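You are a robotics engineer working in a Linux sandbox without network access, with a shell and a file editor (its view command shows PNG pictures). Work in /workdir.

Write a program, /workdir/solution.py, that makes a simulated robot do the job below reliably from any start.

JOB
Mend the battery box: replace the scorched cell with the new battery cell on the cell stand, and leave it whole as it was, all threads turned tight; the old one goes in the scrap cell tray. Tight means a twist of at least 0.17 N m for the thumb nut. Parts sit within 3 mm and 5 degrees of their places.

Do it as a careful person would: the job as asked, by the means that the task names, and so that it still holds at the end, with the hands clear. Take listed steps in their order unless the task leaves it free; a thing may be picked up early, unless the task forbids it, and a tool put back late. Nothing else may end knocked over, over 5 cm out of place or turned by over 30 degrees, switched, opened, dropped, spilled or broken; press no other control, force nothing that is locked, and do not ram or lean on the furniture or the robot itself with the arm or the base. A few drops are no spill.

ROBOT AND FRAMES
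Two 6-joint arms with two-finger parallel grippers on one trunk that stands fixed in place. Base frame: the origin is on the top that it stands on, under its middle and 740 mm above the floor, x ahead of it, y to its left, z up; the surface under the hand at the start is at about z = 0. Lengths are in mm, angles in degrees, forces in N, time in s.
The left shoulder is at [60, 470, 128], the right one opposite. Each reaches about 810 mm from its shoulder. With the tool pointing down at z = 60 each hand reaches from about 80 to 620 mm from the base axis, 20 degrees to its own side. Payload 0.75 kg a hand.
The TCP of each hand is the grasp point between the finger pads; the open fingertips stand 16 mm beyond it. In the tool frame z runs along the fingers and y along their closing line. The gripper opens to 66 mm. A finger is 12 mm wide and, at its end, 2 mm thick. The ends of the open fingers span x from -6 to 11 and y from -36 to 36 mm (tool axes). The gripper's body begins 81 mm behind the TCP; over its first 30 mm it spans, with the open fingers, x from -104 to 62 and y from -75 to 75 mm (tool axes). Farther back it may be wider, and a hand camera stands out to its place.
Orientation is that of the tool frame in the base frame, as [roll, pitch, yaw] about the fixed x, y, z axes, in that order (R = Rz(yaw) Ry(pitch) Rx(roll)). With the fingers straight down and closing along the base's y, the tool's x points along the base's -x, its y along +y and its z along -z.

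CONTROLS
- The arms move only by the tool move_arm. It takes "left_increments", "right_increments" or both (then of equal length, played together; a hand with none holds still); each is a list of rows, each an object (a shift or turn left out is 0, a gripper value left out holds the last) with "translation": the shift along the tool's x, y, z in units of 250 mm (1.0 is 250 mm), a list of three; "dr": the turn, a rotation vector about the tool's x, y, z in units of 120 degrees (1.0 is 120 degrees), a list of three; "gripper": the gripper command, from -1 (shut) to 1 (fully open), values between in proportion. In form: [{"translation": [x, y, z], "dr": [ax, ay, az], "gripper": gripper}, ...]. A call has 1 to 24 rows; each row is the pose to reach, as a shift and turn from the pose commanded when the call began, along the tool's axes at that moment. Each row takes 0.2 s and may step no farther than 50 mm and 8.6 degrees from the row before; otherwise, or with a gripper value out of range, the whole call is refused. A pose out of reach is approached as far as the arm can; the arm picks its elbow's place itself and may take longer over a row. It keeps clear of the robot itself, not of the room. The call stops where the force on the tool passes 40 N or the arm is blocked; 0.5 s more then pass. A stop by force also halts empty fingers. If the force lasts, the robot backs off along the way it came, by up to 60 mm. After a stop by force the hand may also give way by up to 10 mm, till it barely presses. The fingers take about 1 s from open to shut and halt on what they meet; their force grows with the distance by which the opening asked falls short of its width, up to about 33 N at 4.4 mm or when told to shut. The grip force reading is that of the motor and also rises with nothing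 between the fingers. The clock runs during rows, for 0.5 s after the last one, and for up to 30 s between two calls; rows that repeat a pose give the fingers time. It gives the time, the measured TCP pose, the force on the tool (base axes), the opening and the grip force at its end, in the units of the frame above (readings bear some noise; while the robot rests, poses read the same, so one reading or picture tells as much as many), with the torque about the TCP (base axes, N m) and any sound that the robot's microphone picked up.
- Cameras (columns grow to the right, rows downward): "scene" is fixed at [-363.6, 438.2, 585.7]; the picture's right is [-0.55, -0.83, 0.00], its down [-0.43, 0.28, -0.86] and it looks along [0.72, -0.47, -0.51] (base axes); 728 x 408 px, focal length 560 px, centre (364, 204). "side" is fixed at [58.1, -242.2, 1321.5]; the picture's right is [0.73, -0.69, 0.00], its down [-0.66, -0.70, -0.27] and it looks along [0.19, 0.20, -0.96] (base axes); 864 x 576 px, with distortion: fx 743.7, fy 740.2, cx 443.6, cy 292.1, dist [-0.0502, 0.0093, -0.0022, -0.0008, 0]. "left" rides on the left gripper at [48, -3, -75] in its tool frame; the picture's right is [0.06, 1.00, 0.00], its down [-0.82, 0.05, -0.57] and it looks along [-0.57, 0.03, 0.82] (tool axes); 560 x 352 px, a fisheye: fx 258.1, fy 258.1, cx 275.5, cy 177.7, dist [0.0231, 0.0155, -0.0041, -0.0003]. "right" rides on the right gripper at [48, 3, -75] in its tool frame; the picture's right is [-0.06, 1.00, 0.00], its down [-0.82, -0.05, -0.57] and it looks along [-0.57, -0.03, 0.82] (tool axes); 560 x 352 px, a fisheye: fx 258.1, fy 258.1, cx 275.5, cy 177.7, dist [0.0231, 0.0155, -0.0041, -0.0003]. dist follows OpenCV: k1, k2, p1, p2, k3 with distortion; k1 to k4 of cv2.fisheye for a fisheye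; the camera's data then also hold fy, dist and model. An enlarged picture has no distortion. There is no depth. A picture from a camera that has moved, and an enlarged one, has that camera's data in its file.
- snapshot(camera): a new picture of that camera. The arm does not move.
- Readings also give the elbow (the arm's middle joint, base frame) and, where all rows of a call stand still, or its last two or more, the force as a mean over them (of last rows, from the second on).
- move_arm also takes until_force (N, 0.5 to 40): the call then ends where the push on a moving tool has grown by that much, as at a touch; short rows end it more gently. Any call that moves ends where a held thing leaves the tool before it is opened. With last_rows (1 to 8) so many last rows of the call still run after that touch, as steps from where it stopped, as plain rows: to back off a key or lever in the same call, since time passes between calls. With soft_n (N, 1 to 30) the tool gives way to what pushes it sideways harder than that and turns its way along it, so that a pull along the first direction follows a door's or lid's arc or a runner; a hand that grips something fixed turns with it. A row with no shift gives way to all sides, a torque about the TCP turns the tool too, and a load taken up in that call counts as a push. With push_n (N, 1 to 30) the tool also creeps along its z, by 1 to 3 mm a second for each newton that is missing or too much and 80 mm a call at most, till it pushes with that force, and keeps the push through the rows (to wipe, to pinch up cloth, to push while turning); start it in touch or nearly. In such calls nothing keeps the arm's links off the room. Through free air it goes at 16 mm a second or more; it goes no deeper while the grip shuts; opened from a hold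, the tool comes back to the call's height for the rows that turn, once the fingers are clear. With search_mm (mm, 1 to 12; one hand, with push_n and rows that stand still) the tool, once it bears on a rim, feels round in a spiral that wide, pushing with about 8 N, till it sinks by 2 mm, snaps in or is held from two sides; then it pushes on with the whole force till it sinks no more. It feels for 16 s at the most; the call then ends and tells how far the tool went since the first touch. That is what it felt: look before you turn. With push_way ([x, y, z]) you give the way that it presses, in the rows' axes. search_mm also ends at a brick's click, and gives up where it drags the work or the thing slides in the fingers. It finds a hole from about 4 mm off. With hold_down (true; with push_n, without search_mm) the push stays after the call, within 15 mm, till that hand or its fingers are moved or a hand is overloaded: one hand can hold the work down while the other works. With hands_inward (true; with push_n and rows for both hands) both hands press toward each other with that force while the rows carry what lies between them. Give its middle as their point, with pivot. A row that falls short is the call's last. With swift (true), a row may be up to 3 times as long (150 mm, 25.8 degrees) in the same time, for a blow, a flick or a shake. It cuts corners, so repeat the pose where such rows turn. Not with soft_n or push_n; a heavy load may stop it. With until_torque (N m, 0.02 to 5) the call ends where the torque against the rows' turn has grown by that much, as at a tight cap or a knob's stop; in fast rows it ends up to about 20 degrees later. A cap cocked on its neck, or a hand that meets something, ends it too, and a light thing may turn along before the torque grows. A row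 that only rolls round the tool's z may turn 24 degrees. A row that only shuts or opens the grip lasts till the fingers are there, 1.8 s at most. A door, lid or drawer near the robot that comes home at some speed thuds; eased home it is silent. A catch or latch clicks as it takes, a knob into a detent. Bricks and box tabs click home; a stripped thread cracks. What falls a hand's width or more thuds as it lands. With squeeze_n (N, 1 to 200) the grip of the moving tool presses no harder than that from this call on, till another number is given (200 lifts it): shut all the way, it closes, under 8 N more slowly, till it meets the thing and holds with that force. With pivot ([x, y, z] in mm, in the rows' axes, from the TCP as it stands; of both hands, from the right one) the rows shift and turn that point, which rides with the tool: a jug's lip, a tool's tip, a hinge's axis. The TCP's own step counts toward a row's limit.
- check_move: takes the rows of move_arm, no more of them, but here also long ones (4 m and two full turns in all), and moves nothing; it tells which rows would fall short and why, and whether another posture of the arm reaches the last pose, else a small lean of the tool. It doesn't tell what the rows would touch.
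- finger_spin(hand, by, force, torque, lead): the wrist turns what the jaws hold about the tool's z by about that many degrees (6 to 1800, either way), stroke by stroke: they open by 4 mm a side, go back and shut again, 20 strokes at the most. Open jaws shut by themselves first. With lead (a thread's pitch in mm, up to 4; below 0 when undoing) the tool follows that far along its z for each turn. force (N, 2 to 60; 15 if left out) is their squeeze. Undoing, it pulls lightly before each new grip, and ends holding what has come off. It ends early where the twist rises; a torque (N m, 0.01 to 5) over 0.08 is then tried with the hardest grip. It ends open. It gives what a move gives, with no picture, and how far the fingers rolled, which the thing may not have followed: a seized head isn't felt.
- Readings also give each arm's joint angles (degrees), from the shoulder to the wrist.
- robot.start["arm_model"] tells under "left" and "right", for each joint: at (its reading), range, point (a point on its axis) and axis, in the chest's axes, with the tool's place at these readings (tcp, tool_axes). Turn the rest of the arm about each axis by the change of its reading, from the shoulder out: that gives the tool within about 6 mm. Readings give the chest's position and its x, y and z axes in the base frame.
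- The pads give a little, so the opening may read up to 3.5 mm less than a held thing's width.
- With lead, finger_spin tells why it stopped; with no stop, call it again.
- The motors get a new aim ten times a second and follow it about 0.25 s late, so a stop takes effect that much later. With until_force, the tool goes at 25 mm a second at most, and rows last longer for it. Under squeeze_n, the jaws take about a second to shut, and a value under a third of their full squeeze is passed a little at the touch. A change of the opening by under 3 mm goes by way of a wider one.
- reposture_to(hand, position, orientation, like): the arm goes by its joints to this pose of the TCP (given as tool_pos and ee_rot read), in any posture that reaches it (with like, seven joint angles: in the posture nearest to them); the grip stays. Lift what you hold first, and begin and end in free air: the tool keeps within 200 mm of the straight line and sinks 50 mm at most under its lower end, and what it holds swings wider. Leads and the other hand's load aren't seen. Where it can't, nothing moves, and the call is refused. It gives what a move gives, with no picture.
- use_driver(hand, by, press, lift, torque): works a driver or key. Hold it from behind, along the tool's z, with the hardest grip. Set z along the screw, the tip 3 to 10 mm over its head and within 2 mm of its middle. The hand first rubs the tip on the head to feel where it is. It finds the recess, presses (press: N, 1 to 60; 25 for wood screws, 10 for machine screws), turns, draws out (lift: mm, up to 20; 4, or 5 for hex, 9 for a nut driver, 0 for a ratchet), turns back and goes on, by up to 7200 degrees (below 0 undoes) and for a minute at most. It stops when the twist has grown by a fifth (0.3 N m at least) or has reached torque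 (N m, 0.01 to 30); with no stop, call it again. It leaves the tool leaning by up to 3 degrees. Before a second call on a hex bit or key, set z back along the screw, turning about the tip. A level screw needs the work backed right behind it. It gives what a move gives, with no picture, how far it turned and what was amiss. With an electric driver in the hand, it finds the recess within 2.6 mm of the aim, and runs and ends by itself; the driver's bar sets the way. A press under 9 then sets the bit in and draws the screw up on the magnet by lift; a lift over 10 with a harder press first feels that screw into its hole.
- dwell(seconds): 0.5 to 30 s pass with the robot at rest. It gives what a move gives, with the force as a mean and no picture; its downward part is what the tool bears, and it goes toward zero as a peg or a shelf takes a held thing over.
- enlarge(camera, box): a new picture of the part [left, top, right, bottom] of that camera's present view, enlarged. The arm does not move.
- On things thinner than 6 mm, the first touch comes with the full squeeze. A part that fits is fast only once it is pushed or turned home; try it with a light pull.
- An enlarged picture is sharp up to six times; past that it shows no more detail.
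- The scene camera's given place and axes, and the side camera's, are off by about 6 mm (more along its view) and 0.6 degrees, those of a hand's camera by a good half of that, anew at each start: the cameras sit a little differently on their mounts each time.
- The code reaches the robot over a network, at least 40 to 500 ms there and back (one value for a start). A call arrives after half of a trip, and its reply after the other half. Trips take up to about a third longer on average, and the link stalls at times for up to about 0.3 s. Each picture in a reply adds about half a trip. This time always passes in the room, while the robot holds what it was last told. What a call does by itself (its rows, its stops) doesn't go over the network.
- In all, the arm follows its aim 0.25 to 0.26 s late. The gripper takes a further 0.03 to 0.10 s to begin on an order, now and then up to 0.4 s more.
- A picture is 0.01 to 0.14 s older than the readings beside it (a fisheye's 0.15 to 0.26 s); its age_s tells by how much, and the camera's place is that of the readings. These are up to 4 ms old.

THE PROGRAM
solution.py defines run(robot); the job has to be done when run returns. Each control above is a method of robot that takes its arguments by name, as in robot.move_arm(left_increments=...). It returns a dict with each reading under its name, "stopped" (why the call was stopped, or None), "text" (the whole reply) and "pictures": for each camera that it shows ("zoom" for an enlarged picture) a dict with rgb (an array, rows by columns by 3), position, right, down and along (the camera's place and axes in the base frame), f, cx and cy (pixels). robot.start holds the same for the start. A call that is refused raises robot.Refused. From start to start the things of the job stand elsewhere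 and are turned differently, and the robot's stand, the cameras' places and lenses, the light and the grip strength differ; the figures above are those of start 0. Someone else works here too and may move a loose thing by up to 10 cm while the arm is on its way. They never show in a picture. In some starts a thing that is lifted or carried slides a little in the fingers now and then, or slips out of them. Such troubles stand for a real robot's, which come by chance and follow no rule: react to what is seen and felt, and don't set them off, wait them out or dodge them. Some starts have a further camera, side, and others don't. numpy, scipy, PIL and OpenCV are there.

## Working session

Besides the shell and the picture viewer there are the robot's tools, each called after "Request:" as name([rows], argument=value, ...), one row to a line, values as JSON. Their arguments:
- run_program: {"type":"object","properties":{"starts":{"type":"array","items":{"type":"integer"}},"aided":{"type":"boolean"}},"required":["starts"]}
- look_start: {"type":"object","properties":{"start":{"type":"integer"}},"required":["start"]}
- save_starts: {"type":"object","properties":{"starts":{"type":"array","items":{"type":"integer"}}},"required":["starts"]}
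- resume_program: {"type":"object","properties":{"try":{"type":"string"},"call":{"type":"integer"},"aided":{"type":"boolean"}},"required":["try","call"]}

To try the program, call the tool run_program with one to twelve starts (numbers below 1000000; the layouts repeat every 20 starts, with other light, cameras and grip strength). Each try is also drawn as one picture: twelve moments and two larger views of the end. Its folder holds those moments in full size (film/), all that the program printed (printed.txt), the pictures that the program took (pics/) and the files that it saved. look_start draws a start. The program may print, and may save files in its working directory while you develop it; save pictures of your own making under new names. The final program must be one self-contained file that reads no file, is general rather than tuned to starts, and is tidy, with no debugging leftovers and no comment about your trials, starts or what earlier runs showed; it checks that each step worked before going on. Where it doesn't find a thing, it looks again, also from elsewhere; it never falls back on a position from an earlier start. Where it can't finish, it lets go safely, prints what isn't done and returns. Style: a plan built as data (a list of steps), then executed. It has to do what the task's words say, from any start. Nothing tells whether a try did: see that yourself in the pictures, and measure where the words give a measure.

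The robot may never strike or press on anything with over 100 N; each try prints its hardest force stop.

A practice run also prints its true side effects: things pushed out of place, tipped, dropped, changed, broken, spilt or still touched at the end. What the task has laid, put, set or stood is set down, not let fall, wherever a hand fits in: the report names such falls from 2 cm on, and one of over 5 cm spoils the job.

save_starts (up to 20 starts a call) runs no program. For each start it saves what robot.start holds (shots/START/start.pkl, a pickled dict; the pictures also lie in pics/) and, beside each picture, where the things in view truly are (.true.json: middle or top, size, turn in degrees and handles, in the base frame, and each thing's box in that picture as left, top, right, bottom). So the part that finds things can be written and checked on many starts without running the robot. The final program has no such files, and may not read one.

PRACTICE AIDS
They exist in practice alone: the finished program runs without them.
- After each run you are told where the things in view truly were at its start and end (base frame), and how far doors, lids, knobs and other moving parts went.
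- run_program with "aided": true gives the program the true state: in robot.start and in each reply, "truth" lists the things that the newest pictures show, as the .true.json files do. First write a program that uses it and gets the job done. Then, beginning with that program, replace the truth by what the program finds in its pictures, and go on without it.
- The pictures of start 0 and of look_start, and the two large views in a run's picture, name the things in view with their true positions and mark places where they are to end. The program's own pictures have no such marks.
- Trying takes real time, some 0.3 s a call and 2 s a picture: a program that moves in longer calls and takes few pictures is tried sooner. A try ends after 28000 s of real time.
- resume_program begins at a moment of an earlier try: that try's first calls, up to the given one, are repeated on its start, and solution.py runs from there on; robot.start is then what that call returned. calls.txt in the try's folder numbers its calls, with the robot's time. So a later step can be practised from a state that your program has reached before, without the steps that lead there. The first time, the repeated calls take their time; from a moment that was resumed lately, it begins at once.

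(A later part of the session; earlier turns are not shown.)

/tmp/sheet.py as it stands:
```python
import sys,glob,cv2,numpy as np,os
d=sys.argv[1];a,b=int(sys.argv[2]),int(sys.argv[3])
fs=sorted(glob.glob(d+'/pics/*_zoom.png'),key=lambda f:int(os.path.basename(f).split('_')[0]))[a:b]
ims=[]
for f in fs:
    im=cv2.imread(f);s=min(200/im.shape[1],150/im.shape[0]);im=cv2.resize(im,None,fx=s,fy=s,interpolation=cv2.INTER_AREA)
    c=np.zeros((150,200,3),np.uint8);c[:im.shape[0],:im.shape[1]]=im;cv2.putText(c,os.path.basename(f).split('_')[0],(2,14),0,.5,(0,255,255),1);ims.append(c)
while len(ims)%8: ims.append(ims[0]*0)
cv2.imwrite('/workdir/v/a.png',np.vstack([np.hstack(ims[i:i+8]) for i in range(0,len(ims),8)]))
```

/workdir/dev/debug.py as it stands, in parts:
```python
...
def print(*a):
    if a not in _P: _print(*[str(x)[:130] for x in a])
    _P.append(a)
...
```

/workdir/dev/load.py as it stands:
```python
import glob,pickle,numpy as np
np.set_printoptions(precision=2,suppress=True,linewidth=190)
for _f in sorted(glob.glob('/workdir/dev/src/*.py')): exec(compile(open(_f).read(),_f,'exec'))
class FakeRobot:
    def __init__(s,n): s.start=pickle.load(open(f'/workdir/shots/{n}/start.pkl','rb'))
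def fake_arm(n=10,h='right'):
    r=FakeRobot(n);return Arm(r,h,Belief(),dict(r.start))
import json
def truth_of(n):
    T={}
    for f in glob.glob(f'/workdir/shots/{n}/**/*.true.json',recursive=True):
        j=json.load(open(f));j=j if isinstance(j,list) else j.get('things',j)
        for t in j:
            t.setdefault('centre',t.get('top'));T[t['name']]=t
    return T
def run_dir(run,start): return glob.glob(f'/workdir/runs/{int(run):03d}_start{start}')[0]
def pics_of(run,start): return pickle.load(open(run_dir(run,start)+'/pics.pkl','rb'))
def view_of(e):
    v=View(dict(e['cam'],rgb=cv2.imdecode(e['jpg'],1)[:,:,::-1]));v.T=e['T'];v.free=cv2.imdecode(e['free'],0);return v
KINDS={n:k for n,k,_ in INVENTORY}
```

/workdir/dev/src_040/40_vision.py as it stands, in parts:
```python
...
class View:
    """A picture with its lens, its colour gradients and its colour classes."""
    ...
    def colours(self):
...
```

Request:
run_program(starts=[2000,2001,2002,2003,2005,2007,2008,2010,2011,2014,2016,2018])

```text
start 2000: the program ran to its end; ended at 1536 s after 1007 calls; force stops 0; side effects: none; picture: runs/040_start2000/film.png
truly, at the start (base frame, mm): battery cell middle [142.0, -82.0, 33.0], turned 170.0 degrees; battery hood middle [310.0, -40.0, 63.0], turned -90.0 degrees; thumb nut middle [310.0, 26.0, 109.0], turned -90.0 degrees; thumb nut middle [310.0, -106.0, 109.0], turned -90.0 degrees; scrap cell tray top [290.0, 290.0, 3.0], turned -90.0 degrees; cell carrier middle [310.0, -40.0, 60.0], turned -90.0 degrees; battery box leaflet middle [546.0, -71.0, 133.0], turned -71.0 degrees; cell stand middle [250.0, -280.0, 9.0], turned -90.0 degrees; scrap cell tray middle [290.0, 290.0, 15.0], turned -90.0 degrees; steel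 weight middle [35.0, 160.0, 10.0], turned -92.0 degrees
truly, at the end (base frame, mm): battery cell middle [310.0, -62.0, 45.0], turned -173.0 degrees; battery hood middle [309.0, -40.0, 63.0], turned -91.0 degrees; thumb nut middle [311.0, 26.0, 109.0], turned -116.0 degrees; thumb nut middle [309.0, -106.0, 109.0], turned 148.0 degrees; scorched cell middle [289.0, 290.0, 37.0], turned -70.0 degrees; scrap cell tray top [290.0, 290.0, 3.0], turned -90.0 degrees; scrap cell tray middle [290.0, 290.0, 15.0], turned -90.0 degrees; cell stand middle [250.0, -280.0, 9.0], turned -90.0 degrees
Done: the cell is replaced, the box closed and both nuts are tight.

start 2001: the program ran to its end; ended at 1626 s after 1006 calls; force stops 0; side effects: none; picture: runs/040_start2001/film.png
truly, at the start (base frame, mm): battery cell middle [180.0, -132.0, 33.0], turned -143.0 degrees; battery hood middle [260.0, -40.0, 63.0], turned -90.0 degrees; thumb nut middle [260.0, 26.0, 109.0], turned -90.0 degrees; thumb nut middle [260.0, -106.0, 109.0], turned -90.0 degrees; scrap cell tray top [240.0, 290.0, 3.0], turned -90.0 degrees; battery box leaflet middle [496.0, 84.0, 133.0], turned -86.0 degrees; cell carrier middle [260.0, -40.0, 60.0], turned -90.0 degrees; cell stand middle [200.0, -280.0, 9.0], turned -90.0 degrees; scrap cell tray middle [240.0, 290.0, 15.0], turned -90.0 degrees; steel weight middle [-15.0, 160.0, 10.0], turned -92.0 degrees
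truly, at the end (base frame, mm): battery cell middle [260.0, -62.0, 45.0], turned -129.0 degrees; battery hood middle [260.0, -39.0, 63.0], turned -90.0 degrees; thumb nut middle [261.0, 26.0, 109.0], turned 59.0 degrees; thumb nut middle [259.0, -106.0, 109.0], turned -20.0 degrees; scorched cell middle [241.0, 289.0, 37.0], turned -110.0 degrees; scrap cell tray top [240.0, 290.0, 3.0], turned -90.0 degrees; scrap cell tray middle [240.0, 290.0, 15.0], turned -90.0 degrees; cell stand middle [200.0, -280.0, 9.0], turned -90.0 degrees
Done: the cell is replaced, the box closed and both nuts are tight.

start 2002: the program ran to its end; ended at 1609 s after 1011 calls; force stops 0; side effects: none; picture: runs/040_start2002/film.png
truly, at the start (base frame, mm): battery cell middle [178.0, -207.0, 33.0], turned -66.0 degrees; battery hood middle [310.0, 10.0, 63.0], turned -90.0 degrees; thumb nut middle [310.0, 76.0, 109.0], turned -90.0 degrees; thumb nut middle [310.0, -56.0, 109.0], turned -90.0 degrees; scrap cell tray top [290.0, 340.0, 3.0], turned -90.0 degrees; battery box leaflet middle [499.0, -124.0, 133.0], turned -84.0 degrees; cell carrier middle [310.0, 10.0, 60.0], turned -90.0 degrees; cell stand middle [250.0, -230.0, 9.0], turned -90.0 degrees; scrap cell tray middle [290.0, 340.0, 15.0], turned -90.0 degrees; steel weight middle [35.0, 210.0, 10.0], turned -92.0 degrees
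truly, at the end (base frame, mm): battery cell middle [310.0, -12.0, 45.0], turned -49.0 degrees; battery hood middle [310.0, 11.0, 63.0], turned -91.0 degrees; thumb nut middle [310.0, 77.0, 109.0], turned -50.0 degrees; thumb nut middle [310.0, -55.0, 109.0], turned -3.0 degrees; scorched cell middle [290.0, 340.0, 37.0], turned -30.0 degrees; scrap cell tray top [290.0, 340.0, 3.0], turned -90.0 degrees; scrap cell tray middle [290.0, 340.0, 15.0], turned -90.0 degrees; cell stand middle [250.0, -230.0, 9.0], turned -90.0 degrees
Done: the cell is replaced, the box closed and both nuts are tight.

start 2003: the program ran to its end; ended at 1667 s after 956 calls; force stops 0; side effects: none; picture: runs/040_start2003/film.png
truly, at the start (base frame, mm): battery cell middle [268.0, -173.0, 33.0], turned 84.0 degrees; battery hood middle [210.0, -40.0, 63.0], turned -90.0 degrees; thumb nut middle [210.0, 26.0, 109.0], turned -90.0 degrees; thumb nut middle [210.0, -106.0, 109.0], turned -90.0 degrees; scrap cell tray top [190.0, 290.0, 3.0], turned -90.0 degrees; battery box leaflet middle [447.0, 42.0, 133.0], turned -73.0 degrees; cell carrier middle [210.0, -40.0, 60.0], turned -90.0 degrees; cell stand middle [150.0, -280.0, 9.0], turned -90.0 degrees; scrap cell tray middle [190.0, 290.0, 15.0], turned -90.0 degrees
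truly, at the end (base frame, mm): battery cell middle [211.0, -62.0, 45.0], turned 121.0 degrees; battery hood middle [210.0, -40.0, 63.0], turned -91.0 degrees; thumb nut middle [211.0, 26.0, 109.0], turned -18.0 degrees; thumb nut middle [209.0, -106.0, 109.0], turned 163.0 degrees; scorched cell middle [190.0, 290.0, 37.0], turned -130.0 degrees; scrap cell tray top [190.0, 290.0, 3.0], turned -90.0 degrees; scrap cell tray middle [190.0, 290.0, 15.0], turned -90.0 degrees; cell stand middle [150.0, -280.0, 9.0], turned -90.0 degrees
Done: the cell is replaced, the box closed and both nuts are tight.

start 2005: the program ran to its end; ended at 1853 s after 1005 calls; force stops 0; side effects: none; picture: runs/040_start2005/film.png
truly, at the start (base frame, mm): battery cell middle [115.0, -69.0, 33.0], turned -177.0 degrees; battery hood middle [210.0, -90.0, 63.0], turned -90.0 degrees; thumb nut middle [210.0, -24.0, 109.0], turned -90.0 degrees; thumb nut middle [210.0, -156.0, 109.0], turned -90.0 degrees; scrap cell tray top [190.0, 240.0, 3.0], turned -90.0 degrees; battery box leaflet middle [417.0, -230.0, 133.0], turned -110.0 degrees; cell stand middle [150.0, -330.0, 9.0], turned -90.0 degrees; cell carrier middle [210.0, -90.0, 60.0], turned -90.0 degrees; scrap cell tray middle [190.0, 240.0, 15.0], turned -90.0 degrees; fan yoke middle [355.0, 845.0, 56.0], turned -90.0 degrees
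truly, at the end (base frame, mm): battery cell middle [209.0, -113.0, 45.0], turned -157.0 degrees; battery hood middle [210.0, -90.0, 63.0], turned -90.0 degrees; thumb nut middle [211.0, -24.0, 109.0], turned -21.0 degrees; thumb nut middle [210.0, -156.0, 109.0], turned -14.0 degrees; scrap cell tray top [190.0, 240.0, 3.0], turned -90.0 degrees; cell stand middle [150.0, -330.0, 9.0], turned -90.0 degrees; battery box leaflet middle [417.0, -230.0, 133.0], turned -110.0 degrees; scrap cell tray middle [190.0, 240.0, 15.0], turned -90.0 degrees
take off the hood: the hood has slipped out of the fingers
put on the left thumb nut: the left nut is not seen where it should be
Done: the cell is replaced, the box closed and both nuts are tight.

start 2007: the program ran to its end; ended at 1788 s after 1009 calls; force stops 0; side effects: none; picture: runs/040_start2007/film.png
truly, at the start (base frame, mm): battery cell middle [53.0, -131.0, 33.0], turned 78.0 degrees; battery hood middle [160.0, -90.0, 63.0], turned -90.0 degrees; thumb nut middle [160.0, -24.0, 109.0], turned -90.0 degrees; thumb nut middle [160.0, -156.0, 109.0], turned -90.0 degrees; scrap cell tray top [140.0, 240.0, 3.0], turned -90.0 degrees; battery box leaflet middle [360.0, -179.0, 133.0], turned -74.0 degrees; cell stand middle [100.0, -330.0, 9.0], turned -90.0 degrees; cell carrier middle [160.0, -90.0, 60.0], turned -90.0 degrees; scrap cell tray middle [140.0, 240.0, 15.0], turned -90.0 degrees; fan yoke middle [305.0, 845.0, 56.0], turned -90.0 degrees
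truly, at the end (base frame, mm): battery cell middle [160.0, -113.0, 45.0], turned 81.0 degrees; battery hood middle [160.0, -91.0, 63.0], turned -90.0 degrees; thumb nut middle [161.0, -24.0, 109.0], turned -16.0 degrees; thumb nut middle [160.0, -156.0, 109.0], turned -22.0 degrees; scorched cell middle [140.0, 239.0, 37.0], turned -69.0 degrees; scrap cell tray top [140.0, 240.0, 3.0], turned -90.0 degrees; battery box leaflet middle [360.0, -179.0, 133.0], turned -74.0 degrees; cell stand middle [100.0, -330.0, 9.0], turned -90.0 degrees; scrap cell tray middle [140.0, 240.0, 15.0], turned -90.0 degrees
Done: the cell is replaced, the box closed and both nuts are tight.

start 2008: the program ran to its end; ended at 1692 s after 973 calls; force stops 0; side effects: none; picture: runs/040_start2008/film.png
truly, at the start (base frame, mm): battery cell middle [233.0, -103.0, 33.0], turned 39.0 degrees; battery hood middle [110.0, -40.0, 63.0], turned -90.0 degrees; thumb nut middle [110.0, 26.0, 109.0], turned -90.0 degrees; thumb nut middle [110.0, -106.0, 109.0], turned -90.0 degrees; scrap cell tray top [90.0, 290.0, 3.0], turned -90.0 degrees; battery box leaflet middle [373.0, -171.0, 133.0], turned -92.0 degrees; cell carrier middle [110.0, -40.0, 60.0], turned -90.0 degrees; scrap cell tray middle [90.0, 290.0, 15.0], turned -90.0 degrees
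truly, at the end (base frame, mm): battery cell middle [110.0, -63.0, 45.0], turned -38.0 degrees; battery hood middle [111.0, -41.0, 63.0], turned -91.0 degrees; thumb nut middle [111.0, 26.0, 109.0], turned -18.0 degrees; thumb nut middle [110.0, -106.0, 109.0], turned -44.0 degrees; scorched cell middle [90.0, 289.0, 37.0], turned -90.0 degrees; scrap cell tray top [90.0, 290.0, 3.0], turned -90.0 degrees; battery box leaflet middle [373.0, -171.0, 133.0], turned -92.0 degrees; scrap cell tray middle [90.0, 290.0, 15.0], turned -90.0 degrees; cell stand middle [50.0, -280.0, 9.0], turned -90.0 degrees
Done: the cell is replaced, the box closed and both nuts are tight.

start 2010: the program ran to its end; ended at 1534 s after 1029 calls; force stops 0; side effects: none; picture: runs/040_start2010/film.png
truly, at the start (base frame, mm): battery cell middle [155.0, -224.0, 33.0], turned 30.0 degrees; battery hood middle [210.0, -40.0, 63.0], turned -90.0 degrees; thumb nut middle [210.0, 26.0, 109.0], turned -90.0 degrees; thumb nut middle [210.0, -106.0, 109.0], turned -90.0 degrees; scrap cell tray top [190.0, 290.0, 3.0], turned -90.0 degrees; battery box leaflet middle [477.0, -81.0, 133.0], turned -92.0 degrees; cell carrier middle [210.0, -40.0, 60.0], turned -90.0 degrees; cell stand middle [150.0, -280.0, 9.0], turned -90.0 degrees; scrap cell tray middle [190.0, 290.0, 15.0], turned -90.0 degrees
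truly, at the end (base frame, mm): battery cell middle [210.0, -63.0, 45.0], turned 50.0 degrees; battery hood middle [210.0, -41.0, 63.0], turned -91.0 degrees; thumb nut middle [211.0, 26.0, 109.0], turned -19.0 degrees; thumb nut middle [209.0, -106.0, 109.0], turned -22.0 degrees; scorched cell middle [191.0, 287.0, 37.0], turned -130.0 degrees; scrap cell tray top [190.0, 290.0, 3.0], turned -90.0 degrees; scrap cell tray middle [190.0, 290.0, 15.0], turned -90.0 degrees; cell stand middle [150.0, -280.0, 9.0], turned -90.0 degrees
put on the right thumb nut: the right nut does not go in
Done: the cell is replaced, the box closed and both nuts are tight.

start 2011: the program ran to its end; ended at 1878 s after 1059 calls; force stops 0; side effects: none; picture: runs/040_start2011/film.png
truly, at the start (base frame, mm): battery cell middle [78.0, -137.0, 33.0], turned -86.0 degrees; battery hood middle [210.0, -90.0, 63.0], turned -90.0 degrees; thumb nut middle [210.0, -24.0, 109.0], turned -90.0 degrees; thumb nut middle [210.0, -156.0, 109.0], turned -90.0 degrees; scrap cell tray top [190.0, 240.0, 3.0], turned -90.0 degrees; battery box leaflet middle [395.0, -146.0, 133.0], turned -85.0 degrees; cell carrier middle [210.0, -90.0, 60.0], turned -90.0 degrees; cell stand middle [150.0, -330.0, 9.0], turned -90.0 degrees; scrap cell tray middle [190.0, 240.0, 15.0], turned -90.0 degrees; steel weight middle [-65.0, 110.0, 10.0], turned -92.0 degrees
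truly, at the end (base frame, mm): battery cell middle [210.0, -113.0, 45.0], turned -87.0 degrees; battery hood middle [210.0, -90.0, 63.0], turned -90.0 degrees; thumb nut middle [211.0, -24.0, 109.0], turned -23.0 degrees; thumb nut middle [210.0, -156.0, 109.0], turned -11.0 degrees; scorched cell middle [191.0, 240.0, 37.0], turned -130.0 degrees; scrap cell tray top [190.0, 240.0, 3.0], turned -90.0 degrees; cell stand middle [150.0, -330.0, 9.0], turned -90.0 degrees; scrap cell tray middle [190.0, 240.0, 15.0], turned -90.0 degrees; battery box leaflet middle [395.0, -146.0, 133.0], turned -85.0 degrees
find the new cell and the scrap tray: the new cell is nowhere to be seen
Done: the cell is replaced, the box closed and both nuts are tight.

start 2014: the program ran to its end; ended at 1572 s after 1010 calls; force stops 0; side effects: none; picture: runs/040_start2014/film.png
truly, at the start (base frame, mm): battery cell middle [289.0, -27.0, 33.0], turned -6.0 degrees; battery hood middle [160.0, -40.0, 63.0], turned -90.0 degrees; thumb nut middle [160.0, 26.0, 109.0], turned -90.0 degrees; thumb nut middle [160.0, -106.0, 109.0], turned -90.0 degrees; scrap cell tray top [140.0, 290.0, 3.0], turned -90.0 degrees; battery box leaflet middle [449.0, -86.0, 133.0], turned -90.0 degrees; cell carrier middle [160.0, -40.0, 60.0], turned -90.0 degrees; scrap cell tray middle [140.0, 290.0, 15.0], turned -90.0 degrees; cell stand middle [100.0, -280.0, 9.0], turned -90.0 degrees
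truly, at the end (base frame, mm): battery cell middle [160.0, -62.0, 45.0], turned 18.0 degrees; battery hood middle [161.0, -39.0, 63.0], turned -90.0 degrees; thumb nut middle [160.0, 26.0, 109.0], turned -14.0 degrees; thumb nut middle [160.0, -106.0, 109.0], turned -15.0 degrees; scorched cell middle [140.0, 289.0, 37.0], turned -70.0 degrees; scrap cell tray top [140.0, 290.0, 3.0], turned -90.0 degrees; scrap cell tray middle [140.0, 290.0, 15.0], turned -90.0 degrees; cell stand middle [100.0, -280.0, 9.0], turned -90.0 degrees
put back the hood: the hood has slipped out of the fingers
Done: the cell is replaced, the box closed and both nuts are tight.

start 2016: the program ran to its end; ended at 1748 s after 977 calls; force stops 0; side effects: none; picture: runs/040_start2016/film.png
truly, at the start (base frame, mm): battery cell middle [57.0, -166.0, 33.0], turned 122.0 degrees; battery hood middle [210.0, -90.0, 63.0], turned -90.0 degrees; thumb nut middle [210.0, -24.0, 109.0], turned -90.0 degrees; thumb nut middle [210.0, -156.0, 109.0], turned -90.0 degrees; scrap cell tray top [190.0, 240.0, 3.0], turned -90.0 degrees; battery box leaflet middle [430.0, -155.0, 133.0], turned -107.0 degrees; cell carrier middle [210.0, -90.0, 60.0], turned -90.0 degrees; scrap cell tray middle [190.0, 240.0, 15.0], turned -90.0 degrees; cell stand middle [150.0, -330.0, 9.0], turned -90.0 degrees; steel weight middle [-65.0, 110.0, 10.0], turned -92.0 degrees
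truly, at the end (base frame, mm): battery cell middle [210.0, -112.0, 45.0], turned 121.0 degrees; battery hood middle [210.0, -90.0, 63.0], turned -90.0 degrees; thumb nut middle [211.0, -24.0, 109.0], turned -118.0 degrees; thumb nut middle [210.0, -156.0, 109.0], turned 123.0 degrees; scorched cell middle [190.0, 240.0, 37.0], turned -150.0 degrees; scrap cell tray top [190.0, 240.0, 3.0], turned -90.0 degrees; cell stand middle [150.0, -330.0, 9.0], turned -90.0 degrees; scrap cell tray middle [190.0, 240.0, 15.0], turned -90.0 degrees; battery box leaflet middle [430.0, -155.0, 133.0], turned -107.0 degrees
Done: the cell is replaced, the box closed and both nuts are tight.

start 2018: the program ran to its end; ended at 1580 s after 942 calls; force stops 0; side effects: none; picture: runs/040_start2018/film.png
truly, at the start (base frame, mm): battery cell middle [180.0, -148.0, 33.0], turned 8.0 degrees; battery hood middle [210.0, 10.0, 63.0], turned -90.0 degrees; thumb nut middle [210.0, 76.0, 109.0], turned -90.0 degrees; thumb nut middle [210.0, -56.0, 109.0], turned -90.0 degrees; scrap cell tray top [309.0, 50.0, 3.0], turned -94.0 degrees; scrap cell tray middle [309.0, 50.0, 15.0], turned -94.0 degrees; battery box leaflet middle [501.0, 65.0, 133.0], turned -85.0 degrees; cell carrier middle [210.0, 10.0, 60.0], turned -90.0 degrees; cell stand middle [150.0, -230.0, 9.0], turned -90.0 degrees; steel weight middle [-65.0, 210.0, 10.0], turned -92.0 degrees
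truly, at the end (base frame, mm): battery cell middle [210.0, -12.0, 45.0], turned 28.0 degrees; battery hood middle [210.0, 10.0, 63.0], turned -90.0 degrees; thumb nut middle [211.0, 76.0, 109.0], turned -21.0 degrees; thumb nut middle [210.0, -56.0, 109.0], turned -25.0 degrees; scorched cell middle [310.0, 49.0, 37.0], turned -54.0 degrees; scrap cell tray top [309.0, 50.0, 3.0], turned -94.0 degrees; cell stand middle [150.0, -230.0, 9.0], turned -90.0 degrees
Done: the cell is replaced, the box closed and both nuts are tight.
```

```bash
cd /workdir; python3 /tmp/sheet.py runs/040_start2011 20 52; cp v/a.png v/b.png; ls runs/040_start2010/pics/*zoom.png | wc -l; python3 /tmp/sheet.py runs/040_start2010 108 140
```

```text
145
```

View /workdir/v/b.png

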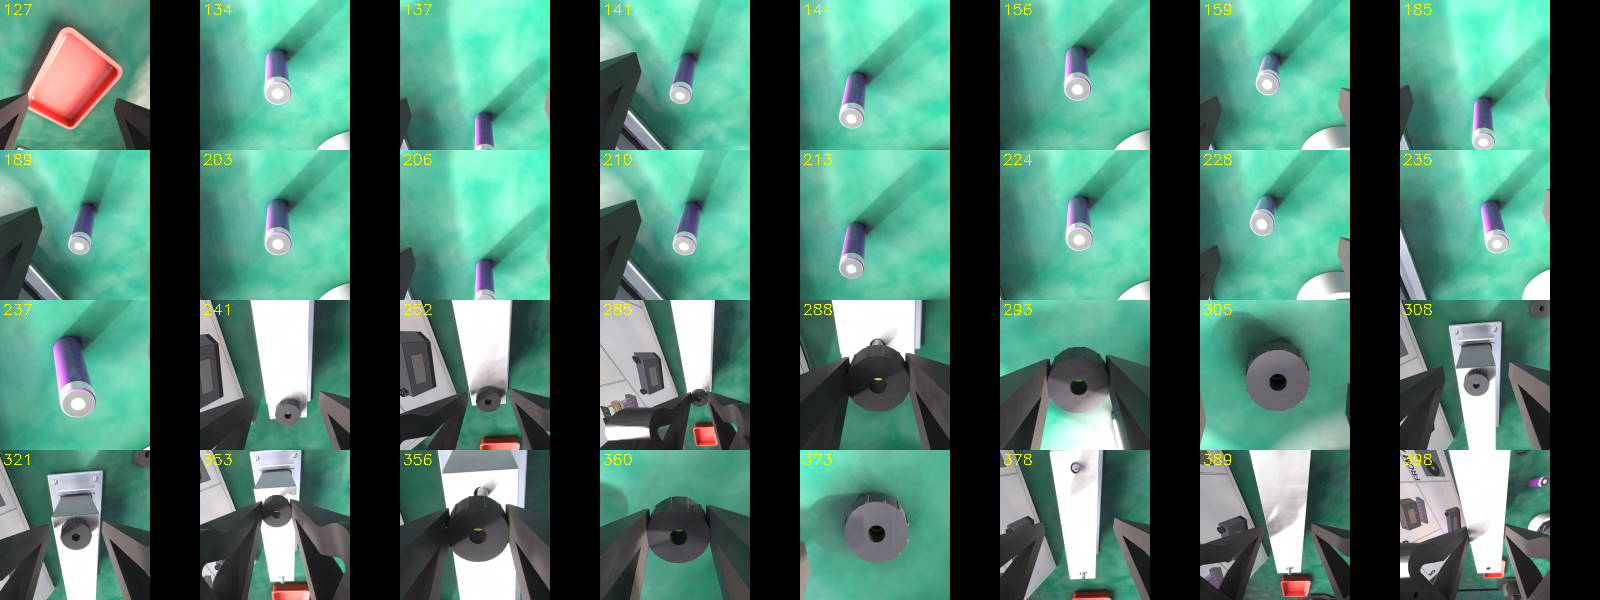

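View /workdir/v/a.png

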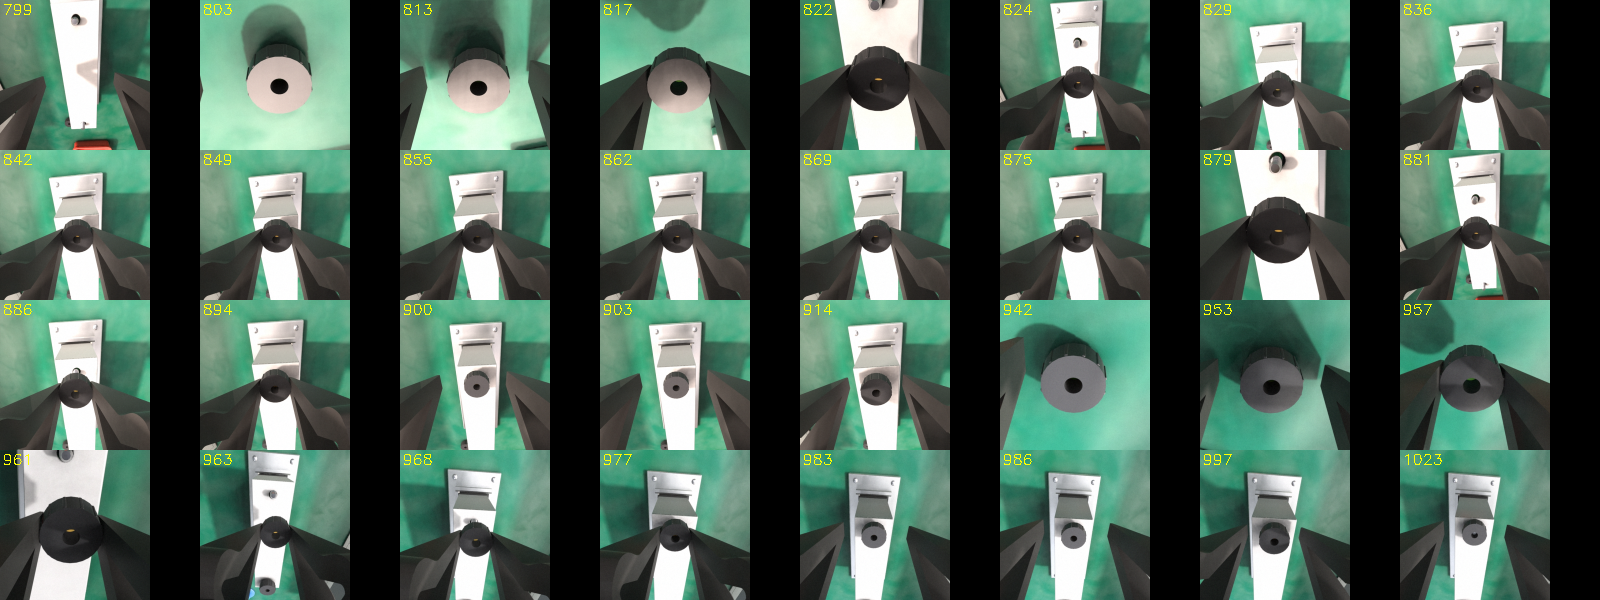

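```bash
cd /workdir/dev; cat ../runs/040_start2011/pics/134_zoom.json | head -c 500; echo; cat > t48.py <<'EOF'
from load import *
def raw(d,n,cam='zoom'):
    j=json.load(open(f'/workdir/runs/{d}/pics/{n:03d}_{cam}.json'));j['rgb']=cv2.imread(f'/workdir/runs/{d}/pics/{n:03d}_{cam}.png')[:,:,::-1];return View(j)
if __name__=='__main__':
    ims=[]
    for n in (134,141,144,156,189,235):
        v=raw('040_start2011',n);m=v.colours['not green'].copy();m[:,:60]=0;m[:,-60:]=0
        ys,xs=np.nonzero(v.colours['purple']);cy,cx=int(np.median(ys)),int(np.median(xs));sl=np.s_[cy-70:cy+110,cx-60:cx+60]
        a=v.rgb[sl][:,:,::-1];b=a.copy();b[v.colours['purple'][sl]]=(255,0,255);b[v.colours['green'][sl]]=(0,255,0)
        ims.append(cv2.resize(np.vstack([a,b]),None,fx=2,fy=2,interpolation=0))
        r,g,bl=np.log(cv2.GaussianBlur(v.rgb.astype(np.float32),(0,0),.8)+8).transpose(2,0,1)
        print(n,'gr',(g-r)[cy-12,cx-16:cx+40:5],'\n    gb',(g-bl)[cy-12,cx-16:cx+40:5])
    cv2.imwrite('/workdir/v/a.png',np.hstack(ims))
EOF
python3 t48.py
```

```text
{"position": [80.4, -224.6, 214.0], "right": [-0.9945, 0.0916, -0.0506], "down": [0.0501, 0.8417, 0.5375], "along": [0.0917, 0.532, -0.8417], "f": 935.6, "cx": 248.8, "cy": 438.5, "age_s": 0.19}
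134 gr [ 0.02 -0.24 -0.38 -0.37 -0.25 -0.04  0.15  0.17  0.16  0.3   0.33  0.12] 
    gb [-0.05 -0.23 -0.38 -0.5  -0.44 -0.33 -0.27 -0.26 -0.26 -0.16 -0.14 -0.32]
141 gr [ 0.06 -0.02 -0.09 -0.12 -0.05 -0.02  0.05  0.23  0.47  0.83  0.81  0.82] 
    gb [-0.35 -0.44 -0.52 -0.56 -0.49 -0.47 -0.38 -0.22 -0.06  0.16  0.16  0.16]
144 gr [ 0.49 -0.31 -0.45 -0.36 -0.15  0.08  0.12  0.12  0.21  0.25  0.06 -0.04] 
    gb [ 0.04 -0.31 -0.55 -0.52 -0.42 -0.32 -0.32 -0.31 -0.23 -0.2  -0.35 -0.47]
156 gr [ 0.12 -0.28 -0.38 -0.37 -0.25 -0.06  0.14  0.19  0.18  0.28  0.34  0.24] 
    gb [-0.06 -0.28 -0.42 -0.51 -0.44 -0.33 -0.25 -0.25 -0.25 -0.16 -0.13 -0.25]
189 gr [ 0.07 -0.04 -0.12 -0.13 -0.06 -0.03  0.07  0.24  0.5   0.81  0.81  0.82] 
    gb [-0.36 -0.47 -0.55 -0.56 -0.49 -0.46 -0.35 -0.21 -0.04  0.17  0.17  0.16]
235 gr [-0.15 -0.35 -0.51 -0.51 -0.39 -0.19  0.03  0.08  0.07  0.08 -0.01 -0.03] 
    gb [-0.17 -0.35 -0.51 -0.64 -0.57 -0.46 -0.36 -0.34 -0.34 -0.33 -0.42 -0.46]
```

View /workdir/v/a.png

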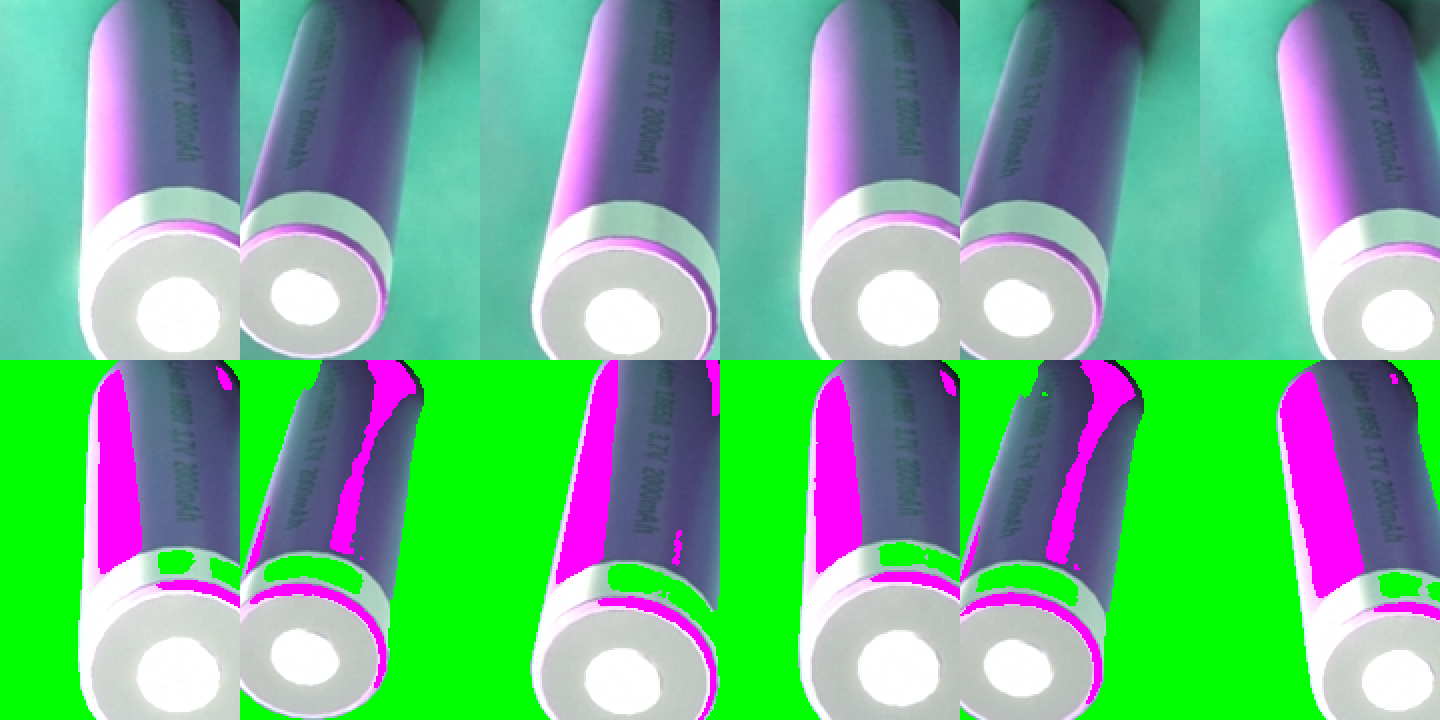

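```bash
cd /workdir && cmp solution.py dev/final_040.py && echo same && wc -l solution.py && ls runs | tail -15 && ls runs/040_start2005 && cat runs/040_start2005/printed.txt | tail -20
```

```text
same
1817 solution.py
038_start628
038_start632
039_start630
040_start2000
040_start2001
040_start2002
040_start2003
040_start2005
040_start2007
040_start2008
040_start2010
040_start2011
040_start2014
040_start2016
040_start2018
calls.txt
film
film.png
pics
printed.txt
solution.py
take off the hood: the hood has slipped out of the fingers
put on the left thumb nut: the left nut is not seen where it should be
Done: the cell is replaced, the box closed and both nuts are tight.
```

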